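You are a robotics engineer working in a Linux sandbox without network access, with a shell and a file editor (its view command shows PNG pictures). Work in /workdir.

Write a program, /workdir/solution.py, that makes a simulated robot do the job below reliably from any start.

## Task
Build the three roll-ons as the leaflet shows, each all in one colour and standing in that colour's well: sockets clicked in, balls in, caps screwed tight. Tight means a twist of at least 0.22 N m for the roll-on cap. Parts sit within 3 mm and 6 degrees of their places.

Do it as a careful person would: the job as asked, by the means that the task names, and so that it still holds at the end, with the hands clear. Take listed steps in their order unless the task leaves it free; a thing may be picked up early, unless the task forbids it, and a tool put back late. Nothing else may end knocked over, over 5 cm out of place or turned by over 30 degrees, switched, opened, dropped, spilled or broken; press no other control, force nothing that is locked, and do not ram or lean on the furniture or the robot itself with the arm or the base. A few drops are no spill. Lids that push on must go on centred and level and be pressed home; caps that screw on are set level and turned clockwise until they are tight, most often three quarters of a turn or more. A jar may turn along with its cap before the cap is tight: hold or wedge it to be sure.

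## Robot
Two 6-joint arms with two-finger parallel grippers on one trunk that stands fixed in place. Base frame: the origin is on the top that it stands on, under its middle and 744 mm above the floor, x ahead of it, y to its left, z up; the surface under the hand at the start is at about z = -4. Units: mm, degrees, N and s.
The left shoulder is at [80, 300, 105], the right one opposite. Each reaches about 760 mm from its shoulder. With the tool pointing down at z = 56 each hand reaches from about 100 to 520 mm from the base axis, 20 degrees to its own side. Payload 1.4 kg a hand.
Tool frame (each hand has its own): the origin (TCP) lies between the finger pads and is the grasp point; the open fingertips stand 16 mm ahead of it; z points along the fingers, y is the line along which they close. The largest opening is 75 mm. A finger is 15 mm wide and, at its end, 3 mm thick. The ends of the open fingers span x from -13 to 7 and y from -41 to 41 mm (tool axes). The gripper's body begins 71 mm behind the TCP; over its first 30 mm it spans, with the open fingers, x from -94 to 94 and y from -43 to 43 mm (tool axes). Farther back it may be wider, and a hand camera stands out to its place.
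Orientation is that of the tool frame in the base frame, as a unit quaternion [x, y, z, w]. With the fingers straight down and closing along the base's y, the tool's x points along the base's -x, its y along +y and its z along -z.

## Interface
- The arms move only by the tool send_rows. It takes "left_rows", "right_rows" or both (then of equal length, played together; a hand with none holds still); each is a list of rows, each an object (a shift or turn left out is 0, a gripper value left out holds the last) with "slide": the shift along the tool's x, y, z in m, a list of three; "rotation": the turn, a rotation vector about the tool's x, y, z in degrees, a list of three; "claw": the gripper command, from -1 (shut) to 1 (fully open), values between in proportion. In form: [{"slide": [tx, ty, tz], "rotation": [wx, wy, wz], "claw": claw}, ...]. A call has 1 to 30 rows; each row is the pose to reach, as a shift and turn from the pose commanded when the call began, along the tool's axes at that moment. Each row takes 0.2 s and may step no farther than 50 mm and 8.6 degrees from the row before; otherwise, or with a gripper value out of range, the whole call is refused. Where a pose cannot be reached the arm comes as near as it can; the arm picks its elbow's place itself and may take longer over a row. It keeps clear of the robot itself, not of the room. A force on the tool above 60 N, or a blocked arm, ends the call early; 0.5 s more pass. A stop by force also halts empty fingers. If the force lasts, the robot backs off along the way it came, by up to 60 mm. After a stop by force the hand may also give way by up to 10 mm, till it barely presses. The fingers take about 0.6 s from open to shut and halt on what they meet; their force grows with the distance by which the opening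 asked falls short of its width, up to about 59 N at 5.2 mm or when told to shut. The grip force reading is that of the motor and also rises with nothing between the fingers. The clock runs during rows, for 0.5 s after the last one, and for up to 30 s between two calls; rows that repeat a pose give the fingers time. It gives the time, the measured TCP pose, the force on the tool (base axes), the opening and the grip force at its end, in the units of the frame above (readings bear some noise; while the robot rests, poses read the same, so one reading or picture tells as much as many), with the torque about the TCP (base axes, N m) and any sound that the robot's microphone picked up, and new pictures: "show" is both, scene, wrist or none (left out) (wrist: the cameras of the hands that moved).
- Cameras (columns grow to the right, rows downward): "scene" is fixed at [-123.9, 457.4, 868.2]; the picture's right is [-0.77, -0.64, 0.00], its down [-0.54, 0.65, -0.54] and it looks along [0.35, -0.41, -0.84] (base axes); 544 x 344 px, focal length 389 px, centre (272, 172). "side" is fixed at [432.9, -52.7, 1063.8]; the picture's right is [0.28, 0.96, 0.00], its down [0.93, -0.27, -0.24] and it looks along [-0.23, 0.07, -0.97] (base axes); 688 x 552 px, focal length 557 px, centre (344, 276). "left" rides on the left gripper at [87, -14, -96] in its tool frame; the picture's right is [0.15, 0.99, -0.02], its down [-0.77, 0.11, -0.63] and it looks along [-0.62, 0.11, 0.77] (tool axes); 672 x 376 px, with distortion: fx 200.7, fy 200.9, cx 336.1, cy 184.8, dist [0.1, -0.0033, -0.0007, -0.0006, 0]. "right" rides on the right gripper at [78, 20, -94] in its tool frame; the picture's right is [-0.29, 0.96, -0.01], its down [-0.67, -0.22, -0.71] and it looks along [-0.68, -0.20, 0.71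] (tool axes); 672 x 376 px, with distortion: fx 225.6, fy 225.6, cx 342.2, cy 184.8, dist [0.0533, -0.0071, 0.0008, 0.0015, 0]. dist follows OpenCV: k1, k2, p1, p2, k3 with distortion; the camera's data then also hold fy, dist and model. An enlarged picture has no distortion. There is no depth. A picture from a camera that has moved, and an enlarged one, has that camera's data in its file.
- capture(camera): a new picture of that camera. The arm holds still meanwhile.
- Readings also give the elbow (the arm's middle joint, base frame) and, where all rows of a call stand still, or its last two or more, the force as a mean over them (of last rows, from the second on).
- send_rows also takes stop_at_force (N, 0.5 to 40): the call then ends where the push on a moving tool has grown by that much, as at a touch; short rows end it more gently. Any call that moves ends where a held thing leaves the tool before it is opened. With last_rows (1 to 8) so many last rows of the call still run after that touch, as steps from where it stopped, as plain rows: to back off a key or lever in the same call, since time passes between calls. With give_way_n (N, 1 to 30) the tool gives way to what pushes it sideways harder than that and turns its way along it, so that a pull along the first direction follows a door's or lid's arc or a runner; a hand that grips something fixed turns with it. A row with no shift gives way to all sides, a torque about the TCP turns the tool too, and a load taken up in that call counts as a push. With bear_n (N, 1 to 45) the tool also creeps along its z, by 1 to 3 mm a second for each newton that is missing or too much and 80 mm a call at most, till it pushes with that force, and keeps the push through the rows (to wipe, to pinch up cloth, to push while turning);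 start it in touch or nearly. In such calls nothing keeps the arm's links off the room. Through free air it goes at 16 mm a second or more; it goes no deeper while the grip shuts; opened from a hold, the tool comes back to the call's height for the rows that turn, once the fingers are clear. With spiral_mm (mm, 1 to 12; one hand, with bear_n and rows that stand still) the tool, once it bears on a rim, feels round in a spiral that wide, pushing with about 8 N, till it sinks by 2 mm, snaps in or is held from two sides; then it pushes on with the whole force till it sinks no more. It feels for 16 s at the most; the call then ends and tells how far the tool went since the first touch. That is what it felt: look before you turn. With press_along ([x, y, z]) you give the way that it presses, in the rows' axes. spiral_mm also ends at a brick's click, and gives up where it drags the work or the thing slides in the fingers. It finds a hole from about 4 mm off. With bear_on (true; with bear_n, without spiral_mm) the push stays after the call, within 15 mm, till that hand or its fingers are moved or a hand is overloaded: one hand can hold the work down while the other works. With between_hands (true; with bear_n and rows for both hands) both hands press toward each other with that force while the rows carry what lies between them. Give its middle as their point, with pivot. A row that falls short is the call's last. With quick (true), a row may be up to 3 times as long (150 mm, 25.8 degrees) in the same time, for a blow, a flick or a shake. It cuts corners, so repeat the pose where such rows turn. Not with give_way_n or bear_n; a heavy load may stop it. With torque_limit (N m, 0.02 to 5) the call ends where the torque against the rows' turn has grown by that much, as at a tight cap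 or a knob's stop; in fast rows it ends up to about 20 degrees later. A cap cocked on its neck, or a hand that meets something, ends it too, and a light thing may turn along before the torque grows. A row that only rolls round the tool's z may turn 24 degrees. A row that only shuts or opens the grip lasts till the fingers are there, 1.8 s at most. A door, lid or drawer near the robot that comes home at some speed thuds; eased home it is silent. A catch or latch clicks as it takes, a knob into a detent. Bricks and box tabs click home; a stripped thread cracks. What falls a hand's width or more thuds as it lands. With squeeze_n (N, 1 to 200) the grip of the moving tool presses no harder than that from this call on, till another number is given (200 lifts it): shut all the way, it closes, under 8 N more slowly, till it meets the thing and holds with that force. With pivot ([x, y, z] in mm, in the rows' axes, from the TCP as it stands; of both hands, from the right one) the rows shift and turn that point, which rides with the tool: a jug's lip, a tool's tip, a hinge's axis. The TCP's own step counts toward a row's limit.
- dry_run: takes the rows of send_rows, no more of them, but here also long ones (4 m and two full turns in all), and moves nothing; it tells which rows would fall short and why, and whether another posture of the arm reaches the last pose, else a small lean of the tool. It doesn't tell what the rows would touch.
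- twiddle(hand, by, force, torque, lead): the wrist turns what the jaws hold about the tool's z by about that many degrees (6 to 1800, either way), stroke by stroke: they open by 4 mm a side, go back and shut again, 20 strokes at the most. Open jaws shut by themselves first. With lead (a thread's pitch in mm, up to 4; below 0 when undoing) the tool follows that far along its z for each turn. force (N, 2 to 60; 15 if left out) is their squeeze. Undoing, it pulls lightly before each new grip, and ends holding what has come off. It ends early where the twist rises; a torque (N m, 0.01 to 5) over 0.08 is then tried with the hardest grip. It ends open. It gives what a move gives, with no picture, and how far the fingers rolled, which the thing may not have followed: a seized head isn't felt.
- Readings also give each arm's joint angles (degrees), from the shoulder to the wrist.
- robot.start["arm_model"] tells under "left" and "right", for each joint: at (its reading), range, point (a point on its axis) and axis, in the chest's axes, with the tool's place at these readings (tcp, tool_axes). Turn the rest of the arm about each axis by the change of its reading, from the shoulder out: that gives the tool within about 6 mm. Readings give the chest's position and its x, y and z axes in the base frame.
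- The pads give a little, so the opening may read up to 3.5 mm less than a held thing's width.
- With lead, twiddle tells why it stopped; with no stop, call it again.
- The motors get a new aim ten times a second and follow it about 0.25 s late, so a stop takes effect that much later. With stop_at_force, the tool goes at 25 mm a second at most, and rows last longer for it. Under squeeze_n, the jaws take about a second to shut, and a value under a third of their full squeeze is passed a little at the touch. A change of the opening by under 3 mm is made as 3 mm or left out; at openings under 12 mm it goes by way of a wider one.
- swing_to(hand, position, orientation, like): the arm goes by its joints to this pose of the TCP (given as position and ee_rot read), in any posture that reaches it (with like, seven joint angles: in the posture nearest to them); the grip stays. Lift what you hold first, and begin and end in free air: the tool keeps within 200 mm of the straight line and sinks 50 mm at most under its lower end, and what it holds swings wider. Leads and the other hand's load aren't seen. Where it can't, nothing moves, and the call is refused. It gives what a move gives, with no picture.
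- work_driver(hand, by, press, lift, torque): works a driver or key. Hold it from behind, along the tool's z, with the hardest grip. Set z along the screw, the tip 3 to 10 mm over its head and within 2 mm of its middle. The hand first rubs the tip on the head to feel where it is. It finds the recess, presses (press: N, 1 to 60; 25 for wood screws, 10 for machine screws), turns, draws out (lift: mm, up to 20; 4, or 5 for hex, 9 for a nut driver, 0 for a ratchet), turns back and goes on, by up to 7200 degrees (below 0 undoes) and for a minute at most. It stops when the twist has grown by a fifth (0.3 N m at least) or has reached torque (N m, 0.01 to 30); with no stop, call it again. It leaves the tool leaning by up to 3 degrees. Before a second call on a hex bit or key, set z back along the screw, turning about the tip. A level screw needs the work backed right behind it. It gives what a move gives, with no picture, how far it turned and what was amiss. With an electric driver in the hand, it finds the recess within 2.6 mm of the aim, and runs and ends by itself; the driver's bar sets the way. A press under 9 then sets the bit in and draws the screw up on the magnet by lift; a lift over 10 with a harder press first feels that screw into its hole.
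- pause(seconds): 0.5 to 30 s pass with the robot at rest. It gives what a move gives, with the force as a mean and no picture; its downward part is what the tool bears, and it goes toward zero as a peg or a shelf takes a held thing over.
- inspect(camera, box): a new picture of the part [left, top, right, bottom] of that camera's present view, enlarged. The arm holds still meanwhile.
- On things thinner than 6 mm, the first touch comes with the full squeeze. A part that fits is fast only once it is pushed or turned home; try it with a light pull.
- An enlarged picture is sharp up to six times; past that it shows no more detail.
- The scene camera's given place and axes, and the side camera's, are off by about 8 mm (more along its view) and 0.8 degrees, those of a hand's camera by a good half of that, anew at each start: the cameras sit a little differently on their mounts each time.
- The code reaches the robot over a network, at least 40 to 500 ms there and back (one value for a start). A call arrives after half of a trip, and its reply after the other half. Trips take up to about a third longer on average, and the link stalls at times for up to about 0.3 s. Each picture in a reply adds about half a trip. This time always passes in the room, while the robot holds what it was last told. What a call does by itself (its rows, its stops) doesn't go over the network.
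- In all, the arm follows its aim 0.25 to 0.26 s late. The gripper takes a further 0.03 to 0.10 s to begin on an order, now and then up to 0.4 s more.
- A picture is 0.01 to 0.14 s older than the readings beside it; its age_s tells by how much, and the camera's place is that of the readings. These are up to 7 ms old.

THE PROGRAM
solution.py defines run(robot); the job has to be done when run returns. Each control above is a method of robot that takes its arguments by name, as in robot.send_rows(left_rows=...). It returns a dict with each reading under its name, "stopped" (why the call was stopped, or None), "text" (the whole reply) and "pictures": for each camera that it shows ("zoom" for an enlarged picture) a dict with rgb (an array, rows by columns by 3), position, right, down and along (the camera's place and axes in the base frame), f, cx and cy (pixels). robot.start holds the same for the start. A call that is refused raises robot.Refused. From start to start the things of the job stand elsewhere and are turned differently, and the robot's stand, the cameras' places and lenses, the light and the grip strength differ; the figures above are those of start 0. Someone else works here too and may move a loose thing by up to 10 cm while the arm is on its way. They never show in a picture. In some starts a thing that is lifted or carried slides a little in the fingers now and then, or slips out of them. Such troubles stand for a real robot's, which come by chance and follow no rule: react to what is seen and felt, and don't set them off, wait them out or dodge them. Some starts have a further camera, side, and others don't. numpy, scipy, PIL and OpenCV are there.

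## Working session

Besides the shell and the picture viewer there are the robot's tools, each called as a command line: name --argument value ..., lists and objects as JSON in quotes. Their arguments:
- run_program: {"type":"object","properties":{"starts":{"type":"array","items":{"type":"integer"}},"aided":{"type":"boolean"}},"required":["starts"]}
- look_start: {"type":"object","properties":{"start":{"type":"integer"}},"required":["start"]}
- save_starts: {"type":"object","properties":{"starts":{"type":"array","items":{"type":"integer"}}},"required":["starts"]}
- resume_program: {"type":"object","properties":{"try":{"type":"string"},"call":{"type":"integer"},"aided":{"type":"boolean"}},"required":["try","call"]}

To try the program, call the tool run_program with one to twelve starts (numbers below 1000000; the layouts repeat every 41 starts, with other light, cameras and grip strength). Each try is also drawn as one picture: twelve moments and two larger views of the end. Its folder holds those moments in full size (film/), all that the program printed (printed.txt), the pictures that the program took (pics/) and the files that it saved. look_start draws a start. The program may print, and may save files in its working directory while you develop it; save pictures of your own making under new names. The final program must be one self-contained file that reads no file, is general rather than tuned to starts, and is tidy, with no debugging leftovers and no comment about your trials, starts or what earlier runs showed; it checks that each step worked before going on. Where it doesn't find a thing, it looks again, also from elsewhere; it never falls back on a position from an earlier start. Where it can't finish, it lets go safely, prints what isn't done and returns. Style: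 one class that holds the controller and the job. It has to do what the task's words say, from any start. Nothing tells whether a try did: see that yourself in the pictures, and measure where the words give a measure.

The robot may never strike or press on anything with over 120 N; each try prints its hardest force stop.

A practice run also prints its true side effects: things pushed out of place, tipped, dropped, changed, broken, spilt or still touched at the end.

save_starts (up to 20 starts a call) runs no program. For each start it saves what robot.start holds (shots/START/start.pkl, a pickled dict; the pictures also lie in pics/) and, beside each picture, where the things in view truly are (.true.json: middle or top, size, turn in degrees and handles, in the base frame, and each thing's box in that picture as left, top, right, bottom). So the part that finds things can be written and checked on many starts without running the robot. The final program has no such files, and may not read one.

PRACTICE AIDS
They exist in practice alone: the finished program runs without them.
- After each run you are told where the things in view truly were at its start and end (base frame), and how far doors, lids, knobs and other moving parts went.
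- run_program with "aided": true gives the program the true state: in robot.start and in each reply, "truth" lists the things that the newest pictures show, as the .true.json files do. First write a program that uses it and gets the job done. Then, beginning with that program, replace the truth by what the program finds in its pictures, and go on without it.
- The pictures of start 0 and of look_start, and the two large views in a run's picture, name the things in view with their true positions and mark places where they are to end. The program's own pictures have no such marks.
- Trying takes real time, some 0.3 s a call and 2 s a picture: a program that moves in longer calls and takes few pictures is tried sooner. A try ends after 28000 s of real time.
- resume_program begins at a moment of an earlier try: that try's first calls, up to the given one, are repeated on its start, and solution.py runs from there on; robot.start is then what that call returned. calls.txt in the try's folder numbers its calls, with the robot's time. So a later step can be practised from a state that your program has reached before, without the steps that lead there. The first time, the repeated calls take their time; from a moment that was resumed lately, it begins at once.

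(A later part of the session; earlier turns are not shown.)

```bash
cd /workdir && sed -n 321,600p src/d_job.py; cat src/e_run.py; cat src/dev.py; cat src/m0.py; cat mk.sh; cat o.sh; cat l.sh
```

```text
            if stopped or "snap" in self.heard:
                break

    def release(self, arm, retreat):
        """Stops pushing, opens the fingers and moves the tool to the pose retreat(tool)."""
        self.relax(arm)
        self.grip(arm, arm.opening + 16)
        self.follow(arm, self.line(arm, retreat(self.where(arm))))

    def check_seat(self, arm, part):
        """Looks at how a part sits on what takes it, and notes whether it is home."""
        self.check_place(arm, part, self.middle(part), part, part.on)
        off, tilt = self.offset(part, part.on)
        if norm(off[:2]) > 3 or tilt > 6 * DEG:
            raise RuntimeError("it sits askew")
        self.pin(part.at[[0, 1, 3, 4]], [0.3, 0.3, 0.4 * DEG, 0.4 * DEG])
        if part.kind != "cap" and self.offset(part, part.on)[0][2] < 2.4:
            part.home = True
            self.pin(part.at[2:3], [0.3])

    def set_down(self, arm, part, target):
        """Sets the held part on what takes it and, if its grip allows, drives it on."""
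        fit, above = FITS[part.kind], self.line_up(arm, part, target)
        height = 12 if part.kind == "ball" else (fit.rest - fit.seat) * self.size - 3
        self.follow(arm, self.line(arm, above(height), 4), free=False)
        self.check_hold(arm)
        if self.offset(part, target)[0][2] > height + 9:
            raise RuntimeError("it does not go on")
        rest = (fit.rest - fit.seat) * self.size
        if part.kind == "cap" and not part.plan.loose:
            self.twist(arm, self.where(target), -fit.sweep - 10 * DEG, PITCH, free=False,
                       load=(self.middle(part), -UP * fit.push))
            self.relax(arm)
            self.lift_roll_on(arm, part)
            return
        if part.kind == "socket" and not part.plan.loose:
            self.bear(arm, self.solve_near(arm, above(0)), self.middle(part),
                      np.r_[10, 20, 28:fit.push + 1:6.5])
            rest *= "snap" not in self.heard
        self.put(part, target, raised(self.seat(part.kind, target)[0], rest), (2, 2, 4), 4)
        self.release(arm, lambda tool: raised(tool, 45))
        self.check_seat(arm, part)

    def put_back(self, arm):
        """Sets the held part down where a part was taken from."""
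        part = self.held(arm)
        handle, room, best = self.stack(part)[-1], self.obstacles(), Record(merit=-np.inf)
        rise = (inv(self.where(part)) @ self.where(handle))[2, 3]
        for kind, frame in self.vacant:
            if (kind == "ball") == (part.kind == "ball") and all(
                    norm((self.middle(p) - frame[:3, 3])[:2]) > 52 * self.size
                    for p in self.placed("table")):
                merit, roll = self.best_roll(arm, handle, raised(frame, rise), handle.plan.take[0],
                                             20, room)
                if merit > best.merit:
                    best = Record(merit=merit, roll=roll, place=frame[:3, 3])
        if best.merit == -np.inf:
            raise RuntimeError("there is no room to put it down")
        attitude = self.attitude(arm, best.place, handle.plan.take[0], best.roll)
        goal = self.fitting_pose(arm, part, pose(place=best.place), 0, attitude)
        self.travel(arm, self.solve_near(arm, raised(goal, 12)))
        self.follow(arm, self.line(arm, raised(goal, -2), 4), free=False)
        self.put(part, "table", pose(place=best.place), (3, 3, 0.5), 0.3)
        self.release(arm, lambda tool: raised(tool, 45))

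    def press_ball(self, ball):
        """Presses a ball into its socket with the fingertips."""
        arm, tool = self.ball_press(ball)
        tool = pose(place=-self.middle(ball)) @ tool

        def above(height):
            return pose(place=self.middle(ball) + UP * height) @ tool
        self.park(self.other(arm))
        self.travel(arm, self.solve_near(arm, above(16)))
        for forces in ((8, 17, 26), (12, 26, 36, 45)):
            self.grip(arm, 22 * self.size, squeeze_n=200)
            for height in (6, 4):
                self.check_place(arm, ball, self.middle(ball), ball, ball.on)
                self.settle(arm, above(height), 1.0)
            self.follow(arm, self.line(arm, above(-2), 4), free=False)
            self.bear(arm, self.solve_near(arm, above(-5)), self.middle(ball), forces)
            self.release(arm, lambda _: above(18))
            self.check_seat(arm, ball)
            if ball.home:
                return
        raise RuntimeError("it does not go in")

    # ---- Screwing ----

    def twist(self, arm, frame, angle, lead, **options):
        """Screws the tool along a frame's z, by an angle or as far as it can. Gives the angle."""
        tool, path, done = self.where(arm), [], 0.0
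        for step in np.linspace(0, angle, int(abs(angle) / (5.5 * DEG)) + 2)[1:]:
            q = self.solve(arm, screwed(tool, frame, step, lead))
            if q is None or abs(q[5]) > 112 * DEG:
                break
            path, done = path + [q], step
        if path:
            self.follow(arm, path, **options)
        return done

    def lift_roll_on(self, arm, cap):
        """Lifts a cap that is started on its thread, and makes sure that the bottle comes too."""
        bottle, frame = self.part("bottle", cap.colour), self.where(cap)
        base, stood, home = bottle.on, self.where(bottle), bottle.home
        forward = unit(np.cross(self.where(arm)[:3, 1], frame[:3, 2]))
        frame[:3, :2] = np.c_[forward, np.cross(frame[:3, 2], forward)]
        height = FITS["cap"].seat if cap.home else FITS["cap"].rest - 1
        self.put(bottle, arm, backed(frame, height * self.size), (1.5, 1.5, 1.5), 2)
        self.put(cap, bottle, frame, (0.2, 0.2, 1), 0.3)
        cap.threaded, bottle.home = True, False
        for rise in (32, 15):
            self.follow(arm, self.line(arm, raised(self.where(arm), rise), 6), free=False)
            self.check_hold(arm)
            view = self.look(arm, bottle, cap)
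            if bottle.seen and self.fill(view, self.scene(view, [bottle, cap]), [0])[1] > 0.8:
                return
        self.put(cap, arm, self.where(cap), (1.5, 1.5, 1.5), 3)
        self.put(bottle, base, stood, (0.5, 0.5, 0.5), 0.5)
        cap.threaded, bottle.home = False, home
        raise RuntimeError("the thread has not caught")

    def hand_over(self, arm, bottle):
        """Lets the other hand grip the bottle of a roll-on that is held by its cap."""
        helper, (frame, hold) = self.other(arm), self.meeting(arm, bottle)
        self.park(helper)
        self.travel(arm, self.solve_near(arm, frame @ inv(self.where(bottle)) @ self.where(arm)))
        self.doubt(bottle.at, (1.5, 0.2, 1.5, DEG, 3 * DEG, DEG))
        self.check_hold(arm)
        self.look(arm, *self.stack(bottle))
        self.travel(helper, self.solve_near(helper, backed(self.where(bottle) @ hold, 60)), 72)
        self.look(helper, *self.stack(bottle))
        self.settle(helper, backed(self.where(bottle) @ hold, 55), 5, 1)
        self.close_on(helper, bottle, lambda: self.where(bottle) @ hold)
        self.put(bottle, helper, self.where(bottle), (1, 1, 1), 2)

    def regrip(self, arm, cap, lean, roll):
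        """Takes a new grip on the cap of the roll-on that the other hand holds."""
        def rolled():
            local = inv(self.where(cap)) @ self.where(arm)
            return np.arctan2(-local[0, 1], local[1, 1])
        self.relax(arm)
        self.grip(arm, self.width(cap) + 20)
        self.doubt(cap.on.at, (1.5, 0.5, 1.5, DEG, 3 * DEG, DEG))
        if not self.settle(arm, self.where(cap) @ self.grip_on("cap", 0, rolled()), 5, 0):
            self.look(arm, cap.on, cap)
            self.follow(arm, self.line(arm, self.where(cap) @ self.grip_on("cap", 0, rolled())))
        self.twist(arm, self.where(cap), roll - rolled(), 0)
        grip = self.grip_on("cap", lean, rolled())
        self.check_hold(cap.on.on)
        self.close_on(arm, cap, lambda: self.where(cap) @ grip)

    def twist_between(self, arm, bottle):
        """The twist on the cap, as the mean of what both arms feel."""
        axis, middle = self.where(bottle)[:3, 2], self.middle(bottle)
        felt = [(hand.torque + np.cross(self.where(hand)[:3, 3] - middle, hand.force) / 1000) @ axis
                for hand in (arm, self.other(arm))]
        return (felt[0] - felt[1]) / 2

    def tighten(self, arm, cap):
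        """Screws a cap down in strokes, and the last bit by small steps till it is tight."""
        bottle, idle = cap.on, 0.15
        for _ in range(6):
            self.doubt(cap.at[2], 1.0)
            self.look(bottle.on, bottle, cap)
            left = max(self.offset(cap, bottle)[0][2] / PITCH * 2 * np.pi, 0)
            self.regrip(arm, cap, 0, min(left / 2 + 40 * DEG, 130 * DEG))
            if left > 45 * DEG:
                turned = self.twist(arm, self.where(bottle), 35 * DEG - left, PITCH, free=False,
                                    torque_limit=TIGHT)
                self.state[cap.at[2]] += turned / (2 * np.pi) * PITCH
                idle = min(abs(self.twist_between(arm, bottle)), 0.3)
                if left + turned > 45 * DEG:
                    continue
            while self.twist(arm, self.where(bottle), -4 * DEG, 0, free=False):
                if self.twist_between(arm, bottle) > idle + TIGHT:
                    self.doubt(cap.at[2], 1.0)
                    self.look(bottle.on, bottle, cap)
                    if self.offset(cap, bottle)[0][2] > 2:
                        raise RuntimeError("the cap has jammed short of its seat")
                    cap.home = True
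                    return
        raise RuntimeError("the cap does not get tight")

    def finish(self, cap):
        """A bottle spins in its well, so the other hand holds it while its cap is screwed tight.
        Then the roll-on goes back into the well."""
        arm, bottle = cap.plan.arm, cap.on
        if not cap.home:
            if bottle.on is arm:
                self.hand_over(arm, bottle)
            self.tighten(arm, cap)
        self.take_back(cap)
        self.set_down(arm, bottle, self.part("well", cap.colour))

    def take_back(self, cap):
        arm, bottle = cap.plan.arm, cap.on
        if bottle.on is not arm:
            self.regrip(arm, cap, cap.plan.lean, 0)
            self.put(bottle, arm, self.where(bottle), (1, 1, 1), 2)
            self.release(self.other(arm), lambda tool: backed(tool, 60))

    # ---- The job ----

    def subject(self, kind, colour):
        """The part for a step. Any ball will do that is not in another socket."""
        if kind != "ball":
            return self.part(kind, colour)
        socket = self.part("socket", colour)
        return max((p for p in self.parts if p.kind == "ball"
                    and (p.on is socket or p.on not in self.parts)),
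                   key=lambda p: (p.on is socket, p.on in self.arms, self.is_found(p)))

    def advance(self, kind, colour):
        """Does the next thing that a step needs, from whatever state it is in."""
        part, target = self.subject(kind, colour), self.part(FITS[kind].on, colour)
        bottle, cap = self.part("bottle", colour), self.part("cap", colour)
        if cap.threaded:
            part, target = cap, bottle
        for needed in [self.part("well", any_colour) for any_colour in COLOURS] + [bottle, part]:
            if not self.is_found(needed):
                self.search([needed], needed.last_place)
        if part.kind == "ball" and part.on is target:
            self.press_ball(part)
            return
        if (bottle if cap.threaded else part).on not in self.arms:
            part.plan = self.plan(part, target)
            self.take(part)
        if not cap.threaded:
            self.set_down(part.on, part, target)
        if cap.threaded:
            self.finish(cap)

    def recover(self):
        """After a mishap: notes what has left the fingers, and frees the hands that are empty."""
        for arm in self.arms:
            part = self.held(arm)
            if part and arm.opening < self.width(part) - 9:
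                self.lose(part)
            if self.held(arm):
                self.relax(arm)
            elif any(norm(self.middle(p) - self.where(arm)[:3, 3]) < 45 for p in self.placed()):
                retreat = backed if self.held(self.other(arm)) else raised
                self.release(arm, lambda tool: retreat(tool, 45))

    def empty_hands(self):
        for arm in self.arms:
            if self.held(arm):
                handle = self.stack(self.held(arm))[-1]
                if handle.threaded:
                    self.take_back(handle)
                self.put_back(handle.plan.arm)

    def attempt(self, action, *arguments):
        """Runs an action and gives what went wrong, if anything did."""
        try:
            action(*arguments)
        except (RuntimeError, self.robot.Refused) as trouble:
            return str(trouble)
        return None

    def run(self):
        steps, tries, troubles = list(product(FITS, COLOURS)), Counter(), {}
        self.attempt(self.survey)
        while True:
            undone = [step for step in steps if not self.subject(*step).home]
            stuck = {colour for kind, colour in undone if tries[kind, colour] >= 7}
            step = next((step for step in undone if step[1] not in stuck), None)
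            if step is None:
                break
            tries[step] += 1
            troubles[step] = self.attempt(self.advance, *step)
            if troubles[step]:
                self.attempt(self.recover)
                if tries[step] >= 7:
                    self.attempt(self.empty_hands)
        for arm in self.arms:
            self.attempt(self.park, arm)
        for kind, colour in undone:
            print(f"Not done: the {kind} of the {colour} roll-on.", troubles.get((kind, colour)) or "")

def run(robot):
    RollOnJob(robot).run()

import pickle, time, traceback, re, copy
np.set_printoptions(precision=1,suppress=True,linewidth=220)
class Spy:
    def __init__(s,robot): s.r=robot;s.start=robot.start;s.Refused=robot.Refused;s.n=0;s.t=0;s.truth=robot.start.get('truth');s.pic=None;s.out=[];s.calls=[];s.errs=0
    def __getattr__(s,name):
        def call(**k):
            r=getattr(s.r,name)(**k);s.n+=1;s.t=r.get('t',s.t)
            if r.get('pictures'):
                s.truth=r.get('truth');p=dict(list(r['pictures'].values())[0]);p['rgb']=cv2.imencode('.png',p['rgb'])[1];s.pic=p
            else:
                x=' | '.join(l for l in r['text'].split('\n') if not re.match(r'(t:|stops so|left_|right_|chest|head pan|left joints allow|right joints allow)',l))
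                if x: s.out.append(f'#{s.n} {s.t} TEXT {x}')
            return r
        return call
class Dev(RollOnJob):
    def __init__(s,robot):
        super().__init__(Spy(robot));s.snaps=[];s.t0=time.time();s.moves=[]
    def say(s,*a): s.robot.out.append(f'#{s.robot.n} {s.robot.t} '+re.sub(' +',' ',' '.join(str(x) for x in a)))
    def dump(s): 
        d={k:v for k,v in s.__dict__.items() if k not in('robot','snaps','t0','moves','heard','views')}
        for a in s.arms: a.view=Record(**{k:v for k,v in vars(a.view).items() if k in('pose','lens','warp','focal','corner')})
        return pickle.dumps(d)
    def mark(s,tag): s.snaps.append(dict(k='mark',n=s.robot.n,tag=tag,state=s.dump()));s.say('MARK',tag,'real',int(time.time()-s.t0),'cpu',int(time.process_time()))
    def nm(s,p): return p.colour[0]+p.kind[:2]
    def look(s,arm,*sub):
        st=s.dump();t=time.process_time();was={p.number:(p.on,s.middle(p) if p in s.placed() else None) for p in s.parts}
        s.robot.gap='';v=super().look(arm,*sub)
        s.snaps.append(dict(k='look',n=s.robot.n,state=st,arm=arm.name,sub=[p.number for p in sub],pic=s.robot.pic,truth=s.robot.truth,after=s.state.copy()))
        def d(p):
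            if was[p.number][1] is None: return '+'
            if p.first_eye is not None: return '?%.0f'%norm(s.middle(p)-was[p.number][1])
            m=norm(s.middle(p)-was[p.number][1]);return '(%.0f)'%m if m>2 else ''
        s.say('look',arm.name[0],'f%d'%v.focal,' '.join(s.nm(p)+d(p) for p in s.parts if p.seen),*['UNSEEN '+s.nm(p) for p in sub if not p.seen],s.robot.gap,'|',s.state[arm.rest_at[:3]],'s%.3f'%s.size,'%.1fs'%(time.process_time()-t))
        return v
    def plan(s,part,*a,**k):
        p=super().plan(part,*a,**k)
        if p: s.say('plan',s.nm(part),p.arm.name,'%.1f'%p.merit,np.array(p.take)/DEG,'lean %d'%round(p.lean/DEG),'LOOSE'*p.loose)
        return p
    def offset(s,part,target):
        o=super().offset(part,target);a=part.on if part.on in s.arms else None
        s.say('  off',s.nm(part),o[0],'tilt %.1f'%(o[1]/DEG),*(('F',a.force,'w',a.opening) if a else ()));return o
    def follow(s,arm,path,*a,**k):
        q0=arm.q.copy();super().follow(arm,path,*a,**k)
        s.moves.append(dict(n=s.robot.n,arm=arm.name,q0=q0,goal=path[-1],q=arm.q.copy(),aim=arm.aim_q.copy(),way=arm.way.copy(),free=k.get('free',True),err=(s.forward(arm,arm.q)[0]-s.forward(arm,path[-1])[0])[:3,3]))
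    def attempt(s,action,*a):
        if action.__name__=='advance': s.mark(a[1][0]+a[0][:2])
        t=super().attempt(action,*a)
        if t:
            s.say('ERR',action.__name__,t);s.robot.errs+=1
            if s.robot.errs>8 or time.time()-s.t0>2400: raise SystemError('too many errors')
        if action.__name__=='survey': s.report()
        return t
    def loosen(s,p,far):
        super().loosen(p,far);s.say('  loosen',s.nm(p),'held'*(p.on in s.arms),'%.1f'%far)
    def has_moved(s,arm,scene,members,fit):
        if scene[members[0]][0].on is arm:
            g=np.concatenate([t.far*misses(carry(scene[i][1],t.points*s.size),t.planes)[0] for i,t in zip(members,fit.traces)]);s.robot.gap='gap%.2f'%np.percentile(abs(g),60)
        return super().has_moved(arm,scene,members,fit)
    def twist_between(s,arm,b):
        t=super().twist_between(arm,b);s.say('  tq %.2f'%t);return t
    def twist(s,arm,f,angle,*a,**k):
        d=super().twist(arm,f,angle,*a,**k)
        if abs(angle)>5*DEG: s.say('  twist %d of %d'%(d/DEG,angle/DEG),arm.force)
        return d
    def bear(s,arm,q,p,forces):
        t0=s.where(arm);super().bear(arm,q,p,forces);s.say('  bear',arm.name[0],arm.force,'moved',(s.where(arm)-t0)[:3,3],'w',arm.opening)
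    def ball_press(s,b):
        a,t=super().ball_press(b);s.say('press',a.name,'lean %d'%(np.arccos(min(1,-t[2,2]))/DEG+.5));return a,t
    def close_on(s,arm,part,goal):
        f=super().close_on(arm,part,goal);s.say('  grip',s.nm(part),'%.1f'%(arm.opening-s.width(part)));return f
    def report(s):
        for a in s.arms:
            sd=np.sqrt(abs(np.diag(s.cover)));s.say(a.name,'base',s.state[a.base_at[:3]],s.state[a.base_at[3:5]]/DEG,'off',s.state[a.joints_at[0]]/DEG,'play*10',s.state[a.joints_at[3]]/DEG*10,'mount',s.state[a.mount_at[:3]],'+-',sd[a.mount_at[:3]],'drag*10',a.drag/DEG*10)
        s.say('table %.1f size %.3f'%(s.table,s.size),*[f'{s.nm(p)}{s.middle(p).round().astype(int)}' for p in s.placed()])
    def true(s,part):
        n={'bottle':'roll-on bottle','socket':'ball socket','cap':'roll-on cap','ball':'roller ball','well':'marble holder'}[part.kind];m=s.middle(part)
        c=[t for t in s.robot.truth or [] if t['name']==n]
        if c:
            t=min(c,key=lambda t:norm(t['centre']-m));return (s.nm(part),t['centre'],t['yaw'],t['tilt'])
def run(robot):
    if 'STATE' in globals():
        import base64,zlib
        job=Dev.__new__(Dev);job.__dict__.update(pickle.loads(zlib.decompress(base64.b64decode(STATE))));job.robot=Spy(robot);job.robot.n=N0;job.snaps=[];job.moves=[];job.t0=time.time();job.heard=''
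    else: job=Dev(robot)
    try: main(job)
    except Exception: job.say(traceback.format_exc()[-900:])
    finally:
        job.mark('end')
        open('out.txt','w').write('\n'.join(job.robot.out)+'\n');pickle.dump((job.snaps,job.moves),open('log.pkl','wb'))
def main(s):
    s.run();s.report();s.say('DONE' if all(p.home for p in s.parts[3:]) else 'NOT DONE')
#!/bin/bash
# mk.sh [main.py [run_start tag]]
cd /workdir/src; cat a_head.py b_arm.py c_see.py d_job.py e_run.py > ../core.py
if [ -n "$1" ]; then cat ../core.py dev.py $1 > ../solution.py; else cp ../core.py ../solution.py; fi
cat ../core.py dev.py > ../devcore.py
cd ..
if [ -n "$2" ]; then python3 - $2 $3 <<'P'
import sys,base64,zlib
from viz import *
sn=[s for s in getlog(sys.argv[1])[0] if s['k']=='mark' and sys.argv[2] in(s['tag'],str(s['n']))][-1]
open('solution.py','a').write('\nSTATE=%r\nN0=%d\n'%(base64.b64encode(zlib.compress(sn['state'])),sn['n']));print('resume at call',sn['n'])
P
fi
python3 -m py_compile solution.py
#!/bin/bash
# o.sh runglob : short digest
for d in runs/$1*; do echo "== ${d#runs/} $(grep -oE "^#.*(NOT )?DONE$" $d/out.txt)"; grep -E "^#.*(ERR|TEXT)|^[A-Za-z.]*Error" $d/out.txt | sed -E 's/stops so far: [0-9]+( \| )?//' | grep -vE "heard: snap$|TEXT $|ERR [a-z_]* (stopped in|the arm fell)" | sed -E 's/ out of reach, approached as far as the arm can//; s/; the commanded pose.*//; s/^(#[0-9]+) [0-9.]+ (ERR advance|TEXT)/\1/' | cut -c1-${2:-130} | awk '{k=$0;sub(/^#[0-9]+/,"",k);gsub(/[0-9.]+/,"",k); if(k==p){printf " %s",$1}else{printf "%s%s",(NR>1?"\n":""),$0};p=k}END{if(NR)print ""}' | head -${3:-12}; done
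#!/bin/bash
# l.sh run_start first last
grep -v "stops so far: .$" runs/${1/_/_start}/out.txt | awk -F'[# ]' -v a=$2 -v b=$3 '$2>=a && $2<=b' | sed -E 's/ \| \[.*//' | cut -c1-${4:-140}
```

```bash
cd /workdir && ./o.sh 023; cat viz.py | head -60; cat sh.py raw.py ed.py rp.py
```

```text
== 023_start1 #593 925.0 DONE
== 023_start11 
#508 stopped in row 12 (left hand): the torque grew by the amount asked #524 #540 #555 #570 #584 #601
#674 the blue well is not to be seen
#720 not found: blue well
SystemError: too many errors
== 023_start19 #636 980.7 DONE
== 023_start2 #790 1410.9 DONE
== 023_start21 #677 1162.3 DONE
== 023_start22 
#93 it does not go on
#141 the green socket is not to be seen
#180 not found: green socket #220 #260 #300
#636 it does not go on
#753 it sits askew
#772 the blue well is not to be seen
SystemError: too many errors
== 023_start26 
#205 stopped in row 2 (left hand): the held thing left the tool #315
#477 the green well is not to be seen
#519 not found: green well #562 #605 #648 #691 #739
SystemError: too many errors
== 023_start28 #655 1069.9 DONE
== 023_start29 
#47 something has been moved
#421 the green well is not to be seen
#461 not found: green well #502 #543 #584 #625 #671 #711
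SystemError: too many errors
== 023_start3 
#558 the blue well is not to be seen
#602 not found: blue well #647 #692 #737 #782
SystemError: too many errors
== 023_start37 #787 1227.1 DONE
#77 130.0 ERR survey not found: green socket
#297 stopped in row 6 (left hand): the held thing left the tool #312
#552 it does not go on
== 023_start39 
#37 something has been moved
#337 the pink well is not to be seen
#381 not found: pink well #426 #471 #516 #561 #611 #655
SystemError: too many errors
from common import *
from devcore import *
def overlay(j,view,rgb,k=1.5):
    im=cv2.resize(rgb,None,fx=k,fy=k,interpolation=cv2.INTER_CUBIC)
    for part,frame in j.scene(view,j.placed()):
        if frame[2,3]<20: continue
        eye=inv(frame)[:3,3]
        own,_,_=outline(SHAPES[part.kind],eye/j.size,2)
        px=j.project(view,carry(frame,own*j.size))
        for p in px:
            if abs(p).max()<2000: cv2.circle(im,tuple(int(round(v)) for v in (p+0.5)*k-0.5),1 if k>1.6 else 0,(255,255,0) if part.seen else (255,0,0),-1)
        c=px.mean(0)
        if abs(c).max()<2000: cv2.putText(im,j.nm(part),tuple(int(v) for v in c*k),0,0.45,(255,255,255),1)
    return im
class Fake:
    Refused=KeyError
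    def __init__(s,start): s.start=start;s.pic=None
    def get(s):
        p=dict(s.pic);p['rgb']=cv2.imdecode(p['rgb'],1);return p
    def capture(s,camera): return dict(pictures={camera:s.get()},text='')
    def inspect(s,camera,box): return dict(pictures={'zoom':s.get()},text='')
def getlog(d):
    if not d.startswith('runs'): d=glob.glob('runs/'+d.replace('_','_start'))[0]
    return pickle.load(open(d+'/log.pkl','rb'))
def restore(snap):
    j=Dev.__new__(Dev);j.__dict__.update(pickle.loads(snap['state']));j.robot=Spy(Fake({}));j.snaps=[];j.moves=[];j.t0=0
    for a in j.arms: vars(a).setdefault("speckles",[])
    return j
def relook(j,sn,sync=True):
    if sync:
        for a,b in zip(j.arms,pickle.loads(sn['state'])['arms']): a.q,a.play,a.opening=b.q,b.play,b.opening
    j.robot.r.pic=sn['pic'];j.robot.n=sn['n']-1
    arm=[a for a in j.arms if a.name==sn['arm']][0]
    v=j.look(arm,*[p for p in j.parts if p.number in sn['sub']]);j.robot.truth=sn['truth'];v.rgb=j.robot.r.get()['rgb'];j.snaps=[]
    return v
def key(p): return (getattr(p.on,'name',None) or getattr(p.on,'number',p.on),p.lie.tobytes())
def replay(j,snaps,each=None):
    """replays looks in order, copying grasp/release events from the log"""
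    prev=None
    for sn in snaps:
        if sn['k']!='look': continue
        d=pickle.loads(sn['state']);now={p.number:key(p) for p in d['parts']}
        for a,b in zip(j.arms,d['arms']): a.q,a.play,a.opening=b.q,b.play,b.opening
        for p,o in zip(j.parts,d['parts']):
            on=now[p.number][0]
            if prev and prev[p.number]!=now[p.number] and on not in('table',None):
                p.on=[x for x in j.arms+j.parts if getattr(x,'name',None)==on or getattr(x,'number',None)==on][0];p.lie=o.lie;p.first_eye=None
                j.forget(p.at,np.sqrt(abs(d['cover'][p.at,p.at])),d['state'][p.at])
            elif p.on in j.arms: j.doubt(p.at,(1,0.1,1,0.5*DEG,2*DEG,0.5*DEG))
        prev=now;v=relook(j,sn,False)
        if each: each(j,v,sn)
# sh.py run n n n ... : re-run those looks from their logged states and show overlays
from viz import *; import sys
want=list(map(int,sys.argv[2:]));ims=[]
for s in getlog(sys.argv[1])[0]:
    if s['k']=='look' and s['n'] in want:
        j=restore(s);v=relook(j,s);print(j.robot.out[-1]);rgb=np.uint8(255*(v.rgb/255.)**0.7)
        im=overlay(j,v,rgb,1.0 if len(want)>2 else 1.4);cv2.putText(im,str(s['n']),(5,20),0,0.7,(0,255,255),2);ims.append(im)
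save('tmp/a.png',grid(ims,min(len(ims),2 if len(ims)<5 else 3)))
# raw.py run n n n : raw pictures of those looks
from viz import *; import sys
want=list(map(int,sys.argv[2:]));ims=[]
for s in getlog(sys.argv[1])[0]:
    if s['k']=='look' and s['n'] in want:
        im=cv2.imdecode(s['pic']['rgb'],1);im=np.uint8(255*(im/255.)**0.7);cv2.putText(im,str(s['n']),(5,20),0,0.7,(0,255,255),2);ims.append(im)
save('tmp/a.png',grid(ims,min(len(ims),2 if len(ims)<5 else 3)))
def sub(f,a,b):
    p='/workdir/src/'+f+'.py';s=open(p).read()
    assert s.count(a)==1,(f,s.count(a),a[:70])
    open(p,'w').write(s.replace(a,b))
# rp.py run_start first last [i]: replay looks with call numbers in the range; i = each from its own logged state
from viz import *; import sys
snaps=[s for s in getlog(sys.argv[1])[0] if s['k']=='look' and int(sys.argv[2])<=s['n']<=int(sys.argv[3])]
j=restore(snaps[0]);ims=[]
for sn in snaps:
    if len(sys.argv)>4: j=restore(sn)
    v=relook(j,sn);print(j.robot.out[-1]);im=overlay(j,v,v.rgb,1.0 if len(snaps)>6 else 1.4);cv2.putText(im,str(sn['n']),(5,20),0,0.7,(0,255,255),2);ims.append(im)
save('tmp/a.png',grid(ims,3 if len(ims)>6 else min(2,len(ims))))
```

```bash
cd /workdir && ./l.sh 023_3 515 560 150; echo; ./l.sh 023_39 295 338 150
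```

```text
#516 845.6 look r f785 pwe gwe bwe pbo gbo bbo bso pca gca
#516 845.6  off gbo [ 0.1 0.6 -1.4] tilt 0.4
#516 845.6  off gbo [-0. 0.4 -1.2] tilt 0.3
#516 845.6 MARK bca real 1430 cpu 72
#516 845.6 plan bca right 39.4 [32. 0.] lean 32 LOOSE
#519 853.9 look r f214 pwe pbo pca bca
#521 856.4 look r f666 bca
#522 858.5  grip bca -1.3
#524 860.0  loosen bca held 2.2
#524 860.0 look r f672 bca(2) gap1.63
#526 866.7 look r f347 gwe bwe gbo bbo bso gca bca UNSEEN wba gap0.09
#526 866.7  off bca [ 2.3 -1.9 42.2] tilt 0.2 F [0.1 0.3 1.3] w 42.4
#531 871.4 look r f355 gwe bwe gbo bbo bso gca bca UNSEEN wba gap0.10
#531 871.4  off bca [-1.8 -0.2 31.9] tilt 0.7 F [-0.3 0. 0.7] w 42.4
#536 876.0 look r f364 gwe bwe gbo bbo bso gca bca UNSEEN wba gap0.15
#536 876.0  off bca [ 0.7 -0.1 25. ] tilt 0.3 F [ 0.1 -0.4 -2. ] w 42.4
#537 878.5  off bca [1.2 0.5 6.9] tilt 0.6 F [3. 3. 2.1] w 42.4
#541 882.9 look r f513 gwe bwe gbo bbo gca bca
#541 882.9  off bca [0.5 0.4 6.4] tilt 1.9
#541 882.9 MARK bca real 1481 cpu 76
#541 882.9 plan bca left 58.9 [ 8. -30.] lean 8 
#545 893.9 look l f193 pwe gwe bwe pbo gbo bbo pca gca bca
#547 896.2 look l f749 pwe gwe bwe pbo gbo bbo pca gca bca
#550 900.5  grip bca -1.6
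#552 901.9 look l f756 pwe gwe pbo gbo pca gca UNSEEN bca
#554 903.9  loosen bca held 4.2
#554 903.9 look l f453 pwe gwe pbo gbo pca gca bca(6) UNSEEN bwe UNSEEN bbo UNSEEN bso UNSEEN wba gap3.70
#555 903.9  loosen bca held 1.0
#555 903.9 look l f193 pwe gwe pbo gbo pca gca bca gap0.45
#557 906.4 look l f1342 UNSEEN bwe
#558 906.4 look l f193 pwe gwe pbo gbo pca gca bca gap0.28
#558 906.4 ERR advance the blue well is not to be seen
#559 908.5 MARK bca real 1519 cpu 79

#297 524.1 look l f887 gwe bwe gbo bbo gso bso wba(4)
#297 524.1  off wba [-0. 0. -0.8] tilt 0.0
#297 524.1  off wba [-0. 0. -0.8] tilt 0.0
#297 524.1 MARK pca real 591 cpu 61
#297 524.1 plan pca left 42.7 [32. 0.] lean 32 LOOSE
#301 535.5 look l f197 pca bca
#303 538.2 look l f649 pca
#304 540.5  grip pca -1.4
#306 542.2  loosen pca held 1.0
#306 542.2 look l f638 pca gap0.63
#308 548.6 look l f339 pwe pbo pso pca gca UNSEEN wba gap0.08
#308 548.6  off pca [ 0.5 0.5 44.7] tilt 0.6 F [-2.3 3.4 -1. ] w 47.9
#311 552.1 look l f339 pwe gwe pbo gbo pso gso wba pca gca UNSEEN wba gap0.11
#311 552.1  off pca [-1.1 -0.5 34.4] tilt 0.2 F [-1.6 2.6 -0.4] w 47.9
#314 555.5 look l f339 pwe gwe pbo gbo pso gso wba pca gca UNSEEN wba gap0.14
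#314 555.5  off pca [-0. -1.1 33.6] tilt 0.2 F [ 2.5 -3.4 1.8] w 47.9
#317 558.9 look l f339 pwe gwe pbo gbo pso gso wba pca gca UNSEEN wba gap0.09
#317 558.9  off pca [-0.1 1.1 34.6] tilt 0.3 F [ 0.4 -0.8 1.5] w 47.9
#318 562.5  off pca [ 0.3 -1.2 7.4] tilt 0.4 F [ 2.3 -3.2 1.9] w 47.9
#322 567.3 look l f473 pwe pbo pca(2) gca
#322 567.3  off pca [-0.2 -0.6 5.7] tilt 0.7
#322 567.3 MARK pca real 644 cpu 65
#322 567.3 plan pca right 62.9 [8. 0.] lean 8 
#326 579.1 look r f222 pwe gwe bwe pbo gbo bbo gso bso wba wba pca gca bca
#328 582.1 look r f673 pwe gwe pbo gbo gso pca
#329 584.7  grip pca -1.7
#331 586.3  loosen pca held 1.7
#331 586.3 look r f668 gwe gbo gso pca gap1.45
#333 592.9 look r f428 bwe bbo bso pca(2) UNSEEN pwe UNSEEN pbo UNSEEN pso UNSEEN wba gap0.31
#334 592.9  loosen pca held 1.0
#334 592.9  loosen bwe 10.1
#334 592.9 look r f222 bwe(10) bbo(10) bso(10) wba(10) pca gap0.67
#336 596.7 look r f1121 UNSEEN pwe
#337 596.7  loosen pca held 1.0
#337 596.7 look r f222 pca gap0.52
#337 596.7 ERR advance the pink well is not to be seen
#338 600.0 MARK pca real 689 cpu 70
```

```bash
cd /workdir && ./l.sh 023_11 470 560 150 | grep -v "^#[0-9]* [0-9.]*  *grip" | head -70; grep -h "plan" runs/023*/out.txt | awk '{print substr($4,2), $(NF-0)}' | sort | uniq -c
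```

```text
#471 769.6 look l f729 UNSEEN gca
#473 776.0  loosen gca held 3.9
#473 776.0 look l f436 gwe bwe gbo bbo gso bso wba gca(4) UNSEEN wba gap0.76
#473 776.0  off gca [-3.5 -0.2 42.5] tilt 2.0 F [ 1. -1.4 1.4] w 43.3
#478 781.4 look l f437 gwe bwe gbo bbo gso bso wba gca UNSEEN wba gap0.15
#478 781.4  off gca [-1.3 1.1 32. ] tilt 0.1 F [ 4.2 -2.1 2.6] w 43.3
#481 784.2 look l f437 gwe gbo gso gca UNSEEN wba gap0.17
#481 784.2  off gca [ 0.8 -0.2 31.7] tilt 0.4 F [-4. 2.4 -1.5] w 43.3
#482 787.2  off gca [-0.9 0.1 5.3] tilt 0.3 F [ 2.6 -2.4 1.4] w 43.1
#483 791.0  twist -70 of -70 [-2. 1.2 10.2]
#486 794.4  loosen gbo held 1.2
#486 794.4 look l f477 pwe gwe bwe pbo gbo(2) bbo bso wba pca gca(2) gap1.04
#488 799.3 look l f509 gbo gca gap0.10
#491 806.5 look r f517 pwe gwe pbo gbo pca gca
#494 810.3 look r f366 pwe pbo gbo pca gca
#498 815.8  loosen gbo held 1.0
#498 815.8 look r f359 pwe pbo gbo pca gca gap0.49
#498 815.8  off gca [-0. -0. 5.1] tilt 0.3
#501 818.9 look l f506 gbo gca
#503 825.9  twist 113 of 129 [ 1.8 -0.3 0.7]
#505 827.0 look l f522 pwe pbo gbo pca gca
#508 834.3 TEXT stopped in row 12 (left hand): the torque grew by the amount asked; the commanded pose is now the measured one
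#509 835.3 ERR advance stopped in row 12 (left hand): the torque grew by the amount asked; the commanded pose is now the measured one
#513 841.2 MARK gbo real 1217 cpu 69
#514 841.2  loosen gbo held 1.1
#514 841.2 look r f357 pwe pbo gbo pca gca gap0.80
#514 841.2  off gca [-0. -0. 4.6] tilt 0.2
#517 844.3 look l f766 gbo gca
#519 849.7  twist 54 of 70 [0.8 0.3 0.5]
#521 850.8 look l f522 pwe pbo gbo pca gca
#524 862.9 TEXT stopped in row 27 (left hand): the torque grew by the amount asked; the commanded pose is now the measured one
#525 863.8 ERR advance stopped in row 27 (left hand): the torque grew by the amount asked; the commanded pose is now the measured one
#529 869.7 MARK gbo real 1278 cpu 70
#530 869.7  loosen gbo held 1.9
#530 869.7 look r f357 pwe pbo gbo pca gca gap0.54
#530 869.7  off gca [-0. -0. 3.2] tilt 0.2
#533 872.8 look l f656 gbo gca
#535 881.2  twist 134 of 150 [ 1.9 -0.2 0.7]
#537 882.3 look l f522 pwe pbo gbo pca gca
#540 887.6 TEXT stopped in row 3 (left hand): the torque grew by the amount asked; the commanded pose is now the measured one
#541 888.5 ERR advance stopped in row 3 (left hand): the torque grew by the amount asked; the commanded pose is now the measured one
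#545 894.4 MARK gbo real 1334 cpu 70
#546 894.4  loosen gbo held 1.3
#546 894.4 look r f362 pwe pbo gbo pca gca gap1.01
#546 894.4  off gca [-0. 0. 3.1] tilt 0.2
#549 897.5 look l f701 gbo gca
#551 901.1  twist 4 of 18 [ 2. -0.5 0.8]
#553 902.2 look l f519 pwe pbo gbo pca gca
#555 907.2 TEXT stopped in row 6 (left hand): the torque grew by the amount asked; the commanded pose is now the measured one
#556 908.2 ERR advance stopped in row 6 (left hand): the torque grew by the amount asked; the commanded pose is now the measured one
#560 914.1 MARK gbo real 1377 cpu 71
      8 ba 0
      9 ba 16
      5 ba 24
      6 ba 32
      3 ba 40
      5 ba 8
     19 bo 0
      5 bo 16
      6 bo 24
      1 bo 32
      1 bo 40
      6 bo 8
      2 ca 0
     12 ca 16
      3 ca 24
      5 ca 32
     10 ca 8
      7 ca LOOSE
     20 so 0
      6 so 16
      4 so 24
      6 so 8
      2 so LOOSE
```

```bash
cd /workdir && for d in runs/023*; do echo -n "${d#runs/023_start}: "; awk '/ tq /{printf "%s ",$4} / off .ca/{if(h)printf "[z%s] ",$7} /twist -[0-9]+ of/{printf "T%s ",$4; h=1} /MARK/{if(h)printf "\n   ";h=0}' $d/out.txt | sed 's/\]\]/]/g' | cut -c1-200; echo; done | grep -v "^ *$" | head -50
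```

```text
1: T-70 [z5.2] T-223 0.03 [z2.8] T-220 0.02 0.05 [z0.5] T-13 0.01 0.05 0.05 0.07 0.12 0.11 0.17 0.17 0.15 0.19 0.39 0.57 [z0.2] T-24 
   T-70 [z-0.] T-223 0.01 [z-0.] T-223 0.06 0.07 [z-0.] T-20 0.07 0.10 0.12 0.15 0.15 0.16 0.23 0.18 0.40 0.60 [z-0.] T-29 
   T-70 [z-0.] T-224 0.05 [z-0.] T-212 0.06 0.05 0.05 0.03 0.05 [z0.6] T-15 0.07 0.07 0.08 0.10 0.12 0.11 0.19 0.21 0.18 0.21 0.20 0.31 0.57 [z0.2] T-24 
11: T-70 [z-0.] T-219 0.04 [z2.6] T-195 0.03 0.05 0.05 0.03 0.05 0.04 0.04 0.07 0.08 [z-0.] 0.03 0.05 0.09 0.16 0.16 0.15 0.15 0.16 0.15 0.20 0.20 0.22 0.24 0.39 0.53 [z0.2] T-22 
   T-70 [z5.1] 
   T-120 
19: T-70 [z-0.] T-223 0.06 [z2.5] T-193 0.04 0.08 0.11 0.10 0.12 0.11 0.13 0.17 0.14 0.16 0.32 [z0.] 0.38 0.43 0.44 0.41 0.37 0.37 0.37 0.50 [z0.1] T-35 
   T-70 [z5.] T-228 0.05 [z-0.] T-194 0.05 0.08 0.09 0.12 0.14 0.20 0.14 0.13 0.43 0.46 0.49 [z0.2] 
   T-70 [z5.1] T-222 0.04 [z2.5] T-185 0.03 0.08 0.07 0.06 0.08 0.09 0.09 0.12 0.12 0.13 0.14 0.18 0.15 0.18 0.25 0.46 [z0.1] 
2: T-70 [z5.6] T-224 0.04 [z2.9] T-223 0.11 0.15 [z-0.] 0.12 0.15 0.18 0.22 0.18 0.23 0.25 0.25 0.26 0.40 0.42 0.42 0.41 0.41 0.48 0.53 [z-0.] T-30 
   T-70 [z-0.] T-229 0.02 [z-0.] T-227 0.19 [z-0.] 0.21 0.23 0.28 0.25 0.26 0.27 0.37 0.47 0.50 0.50 0.51 0.52 0.47 0.50 0.52 0.49 0.48 0.52 0.50 0.51 0.53 0.50 0.50 0.49 0.52 0.50 0.48 0.51 0.46 0.49
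   T-70 [z5.5] T-225 0.05 [z-0.] T-226 0.14 0.19 [z-0.] 0.16 0.19 0.27 0.19 0.26 0.26 0.22 0.42 0.51 0.48 0.49 0.48 0.49 0.46 0.52 0.49 0.46 0.47 0.46 0.45 0.43 0.43 0.43 0.44 0.37 0.48 0.43 0.49 0.53
21: T-70 [z5.7] T-225 0.05 [z3.2] T-223 0.05 [z1.] T-54 0.02 0.03 0.04 0.02 0.02 0.03 0.05 0.09 0.08 0.12 0.15 0.14 0.20 0.22 0.23 0.23 0.22 0.23 0.26 0.25 0.40 0.49 [z0.] 
   T-70 [z5.8] T-225 0.01 [z-0.] T-228 0.02 [z1.1] T-64 0.00 0.06 0.09 0.10 0.16 0.14 0.17 0.21 0.22 0.22 0.22 0.30 0.26 0.30 0.28 0.47 [z-0.] 
   T-70 [z-0.] T-223 0.08 [z-0.] T-223 0.06 [z-0.] T-70 0.03 0.03 0.08 0.12 0.13 0.13 0.15 0.19 0.20 0.23 0.28 0.27 0.28 0.26 0.27 0.25 0.34 0.51 [z-0.] 
22: T-70 [z4.7] T-227 0.03 [z2.3] T-171 0.10 0.13 0.16 0.17 0.18 0.17 0.20 0.21 0.23 0.25 0.35 0.46 0.49 0.58 [z0.] 
   T-70 [z-0.1] T-222 0.06 [z-0.1] T-164 0.00 0.04 0.06 0.08 0.10 0.17 0.17 0.21 0.23 0.24 0.24 0.44 [z-0.1] 
26: T-70 [z5.2] T-223 0.03 [z-0.] T-222 0.02 0.04 [z-0.] 0.04 0.03 0.04 0.04 0.08 0.07 0.12 0.12 0.14 0.15 0.11 0.34 0.46 [z-0.] T-22 
28: T-70 [z-0.] T-224 0.09 [z-0.] T-222 0.12 0.12 0.15 [z-0.] 0.21 0.17 0.23 0.26 0.25 0.26 0.28 0.28 0.26 0.39 0.45 0.48 0.49 0.52 0.52 0.50 0.50 0.52 0.52 0.53 0.52 0.50 0.52 0.54 0.50 0.52 0.52 0.51 0.
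   T-70 [z5.] T-223 0.06 [z2.5] T-192 0.07 0.09 0.11 0.13 0.13 0.18 0.18 0.20 0.20 0.22 0.25 0.44 0.57 [z-0.1] 
   T-70 [z-0.] T-223 0.03 [z-0.] T-197 0.11 0.15 0.20 0.20 0.23 0.24 0.21 0.20 0.30 0.41 0.48 0.54 [z-0.] 
29: T-70 [z-0.1] T-228 0.02 [z-0.1] T-179 0.03 0.07 0.09 0.10 0.16 0.14 0.17 0.17 0.17 0.31 0.31 0.46 [z-0.1] 
3: T-70 [z6.] T-224 0.05 [z3.6] T-219 0.04 [z-0.] T-87 0.05 0.05 0.02 0.04 0.02 0.07 0.06 0.06 0.09 0.14 0.15 0.18 0.15 0.17 0.20 0.22 0.26 0.26 0.25 0.48 [z-0.] 
   T-70 [z6.2] T-224 0.04 [z3.8] T-224 0.03 [z1.5] T-96 0.02 0.06 0.04 0.03 0.07 0.12 0.15 0.18 0.18 0.19 0.21 0.20 0.21 0.19 0.29 0.38 0.42 0.45 [z0.1] 
37: T-70 [z-0.] T-223 0.04 [z-0.] T-222 0.03 [z-0.] T-61 0.04 0.02 0.05 0.05 0.07 0.10 0.10 0.10 0.10 0.15 0.15 0.16 0.18 0.19 0.35 0.42 0.37 0.33 0.27 0.35 0.35 0.45 0.51 [z-0.] 
   T-70 [z6.] T-223 0.06 [z3.4] T-219 0.04 [z1.1] T-65 0.04 0.02 0.04 0.03 0.07 0.05 0.10 0.12 0.14 0.15 0.16 0.20 0.21 0.23 0.19 0.38 0.43 0.43 0.49 [z0.1] 
   T-70 [z5.6] T-219 0.02 [z3.5] T-227 0.07 [z1.1] T-63 0.03 -0.03 0.02 0.03 0.08 0.09 0.09 0.08 0.14 0.16 0.16 0.18 0.22 0.19 0.31 0.35 0.26 0.30 0.42 0.43 0.44 0.49 [z-0.1] 
39: 
```

```bash
cd /workdir && ./l.sh 023_22 132 182 130 | grep -v "off\|loosen"; ./l.sh 023_22 300 345 130 | grep "gso"
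```

```text
#134 222.2 look l f737 pwe pbo pso
#134 222.2 MARK gso real 272 cpu 28
#134 222.2 plan gso left 58.4 [ 0. 15.] lean 0 
#137 232.5 look l f200 bso bca
#138 232.5 look l f1054 UNSEEN gso
#140 234.7 look l f1177 UNSEEN gso
#141 234.7 look l f200 bso gca bca
#141 234.7 ERR advance the green socket is not to be seen
#141 234.7 MARK gso real 283 cpu 30
#143 237.6 look l f200 bwe bbo bso gca bca
#145 241.2 look l f200 bso gca bca
#147 246.7 look l f200 pwe bwe pbo bbo pso bso gca bca
#149 251.5 look l f200 bso gca bca
#151 255.3 look l f200 pwe gwe pbo gbo pso bso gca bca
#153 259.3 look l f200 gca
#155 262.3 look l f200 pwe gwe bwe pbo gbo bbo pso bso gca bca
#157 267.1 look l f200 gwe bwe gbo bbo bca
#159 269.8 look l f200 pwe gwe bwe pbo gbo bbo pso wba wba gca bca
#161 272.3 look l f200 pwe gwe bwe pbo gbo bbo pso wba bca
#164 281.7 look r f254 pwe gwe pbo gbo pso wba wba
#166 284.3 look r f254 pwe pbo pso wba wba pca
#168 286.6 look r f254 pwe gwe bwe pbo gbo bbo pso
#170 289.8 look r f254 pwe pbo pso wba wba wba pca
#172 291.7 look r f254 wba wba wba pca
#174 294.0 look r f254 pca
#176 297.7 look r f254 wba wba pca
#178 300.2 look r f254 wba pca
#180 302.6 look r f254 pca
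#180 302.6 ERR advance not found: green socket
#180 302.6 MARK gso real 341 cpu 38
#300 517.0 MARK gso real 526 cpu 65
#307 530.5 look l f200 pwe bwe pbo bbo pso gso+ bso gca bca
#309 534.2  loosen gso 16.9
#309 534.2 look l f1118 gso(15) gca bca
#309 534.2 plan gso left 57.7 [8. 0.] lean 8 
#311 538.0 look l f200 gso bso gca bca
#313 540.4 look l f723 gso
#316 544.3  grip gso -0.6
#318 545.8 look l f745 gso(2) gca bca gap0.16
#320 551.3  loosen gso held 1.0
#320 551.3 look l f478 pwe gwe bwe pbo gbo bbo pso gso gap0.88
#320 551.3  off gso [-0.7 2.3 23.6] tilt 2.1 F [-1.8 1.3 -0.9] w 37.9
#325 556.4 look l f487 pwe gwe bwe pbo gbo bbo pso gso gap0.07
#325 556.4  off gso [-2.5 -0.1 14.4] tilt 0.3 F [-1.1 2.1 -0.3] w 37.9
#330 561.3 look l f487 pwe gwe bwe pbo gbo bbo pso gso gap0.07
#330 561.3  off gso [-0.4 -0.7 9.1] tilt 0.5 F [-3.7 1.4 -1.4] w 37.9
#331 563.1  off gso [-0. -0. 2.1] tilt 0.4 F [ 4.9 -2.6 1.5] w 37.9
#340 574.1 look l f730 pwe gwe bwe pbo gbo bbo pso gso
#340 574.1  off gso [-0.1 -0.1 -0.2] tilt 0.4
#340 574.1  off gso [-0.1 -0. -0.2] tilt 0.1
```

```bash
cd /workdir && export OMP_NUM_THREADS=1 && python3 sh.py 023_22 141 143 145 307
```

```text
#141 0 look l f200 bso gca bca | [-0.5 0. 0.4] s0.931 0.2s
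#143 0 look l f200 bwe bbo bso gca bca | [ 0.4 0.7 -0.3] s0.930 0.3s
#145 0 look l f200 bso gca bca | [-0.2 -1.1 0.7] s0.930 0.2s
#307 0 look l f200 pwe bwe pbo bbo pso gso+ bso gca bca | [-0. 0.2 -0.6] s0.932 0.3s
```

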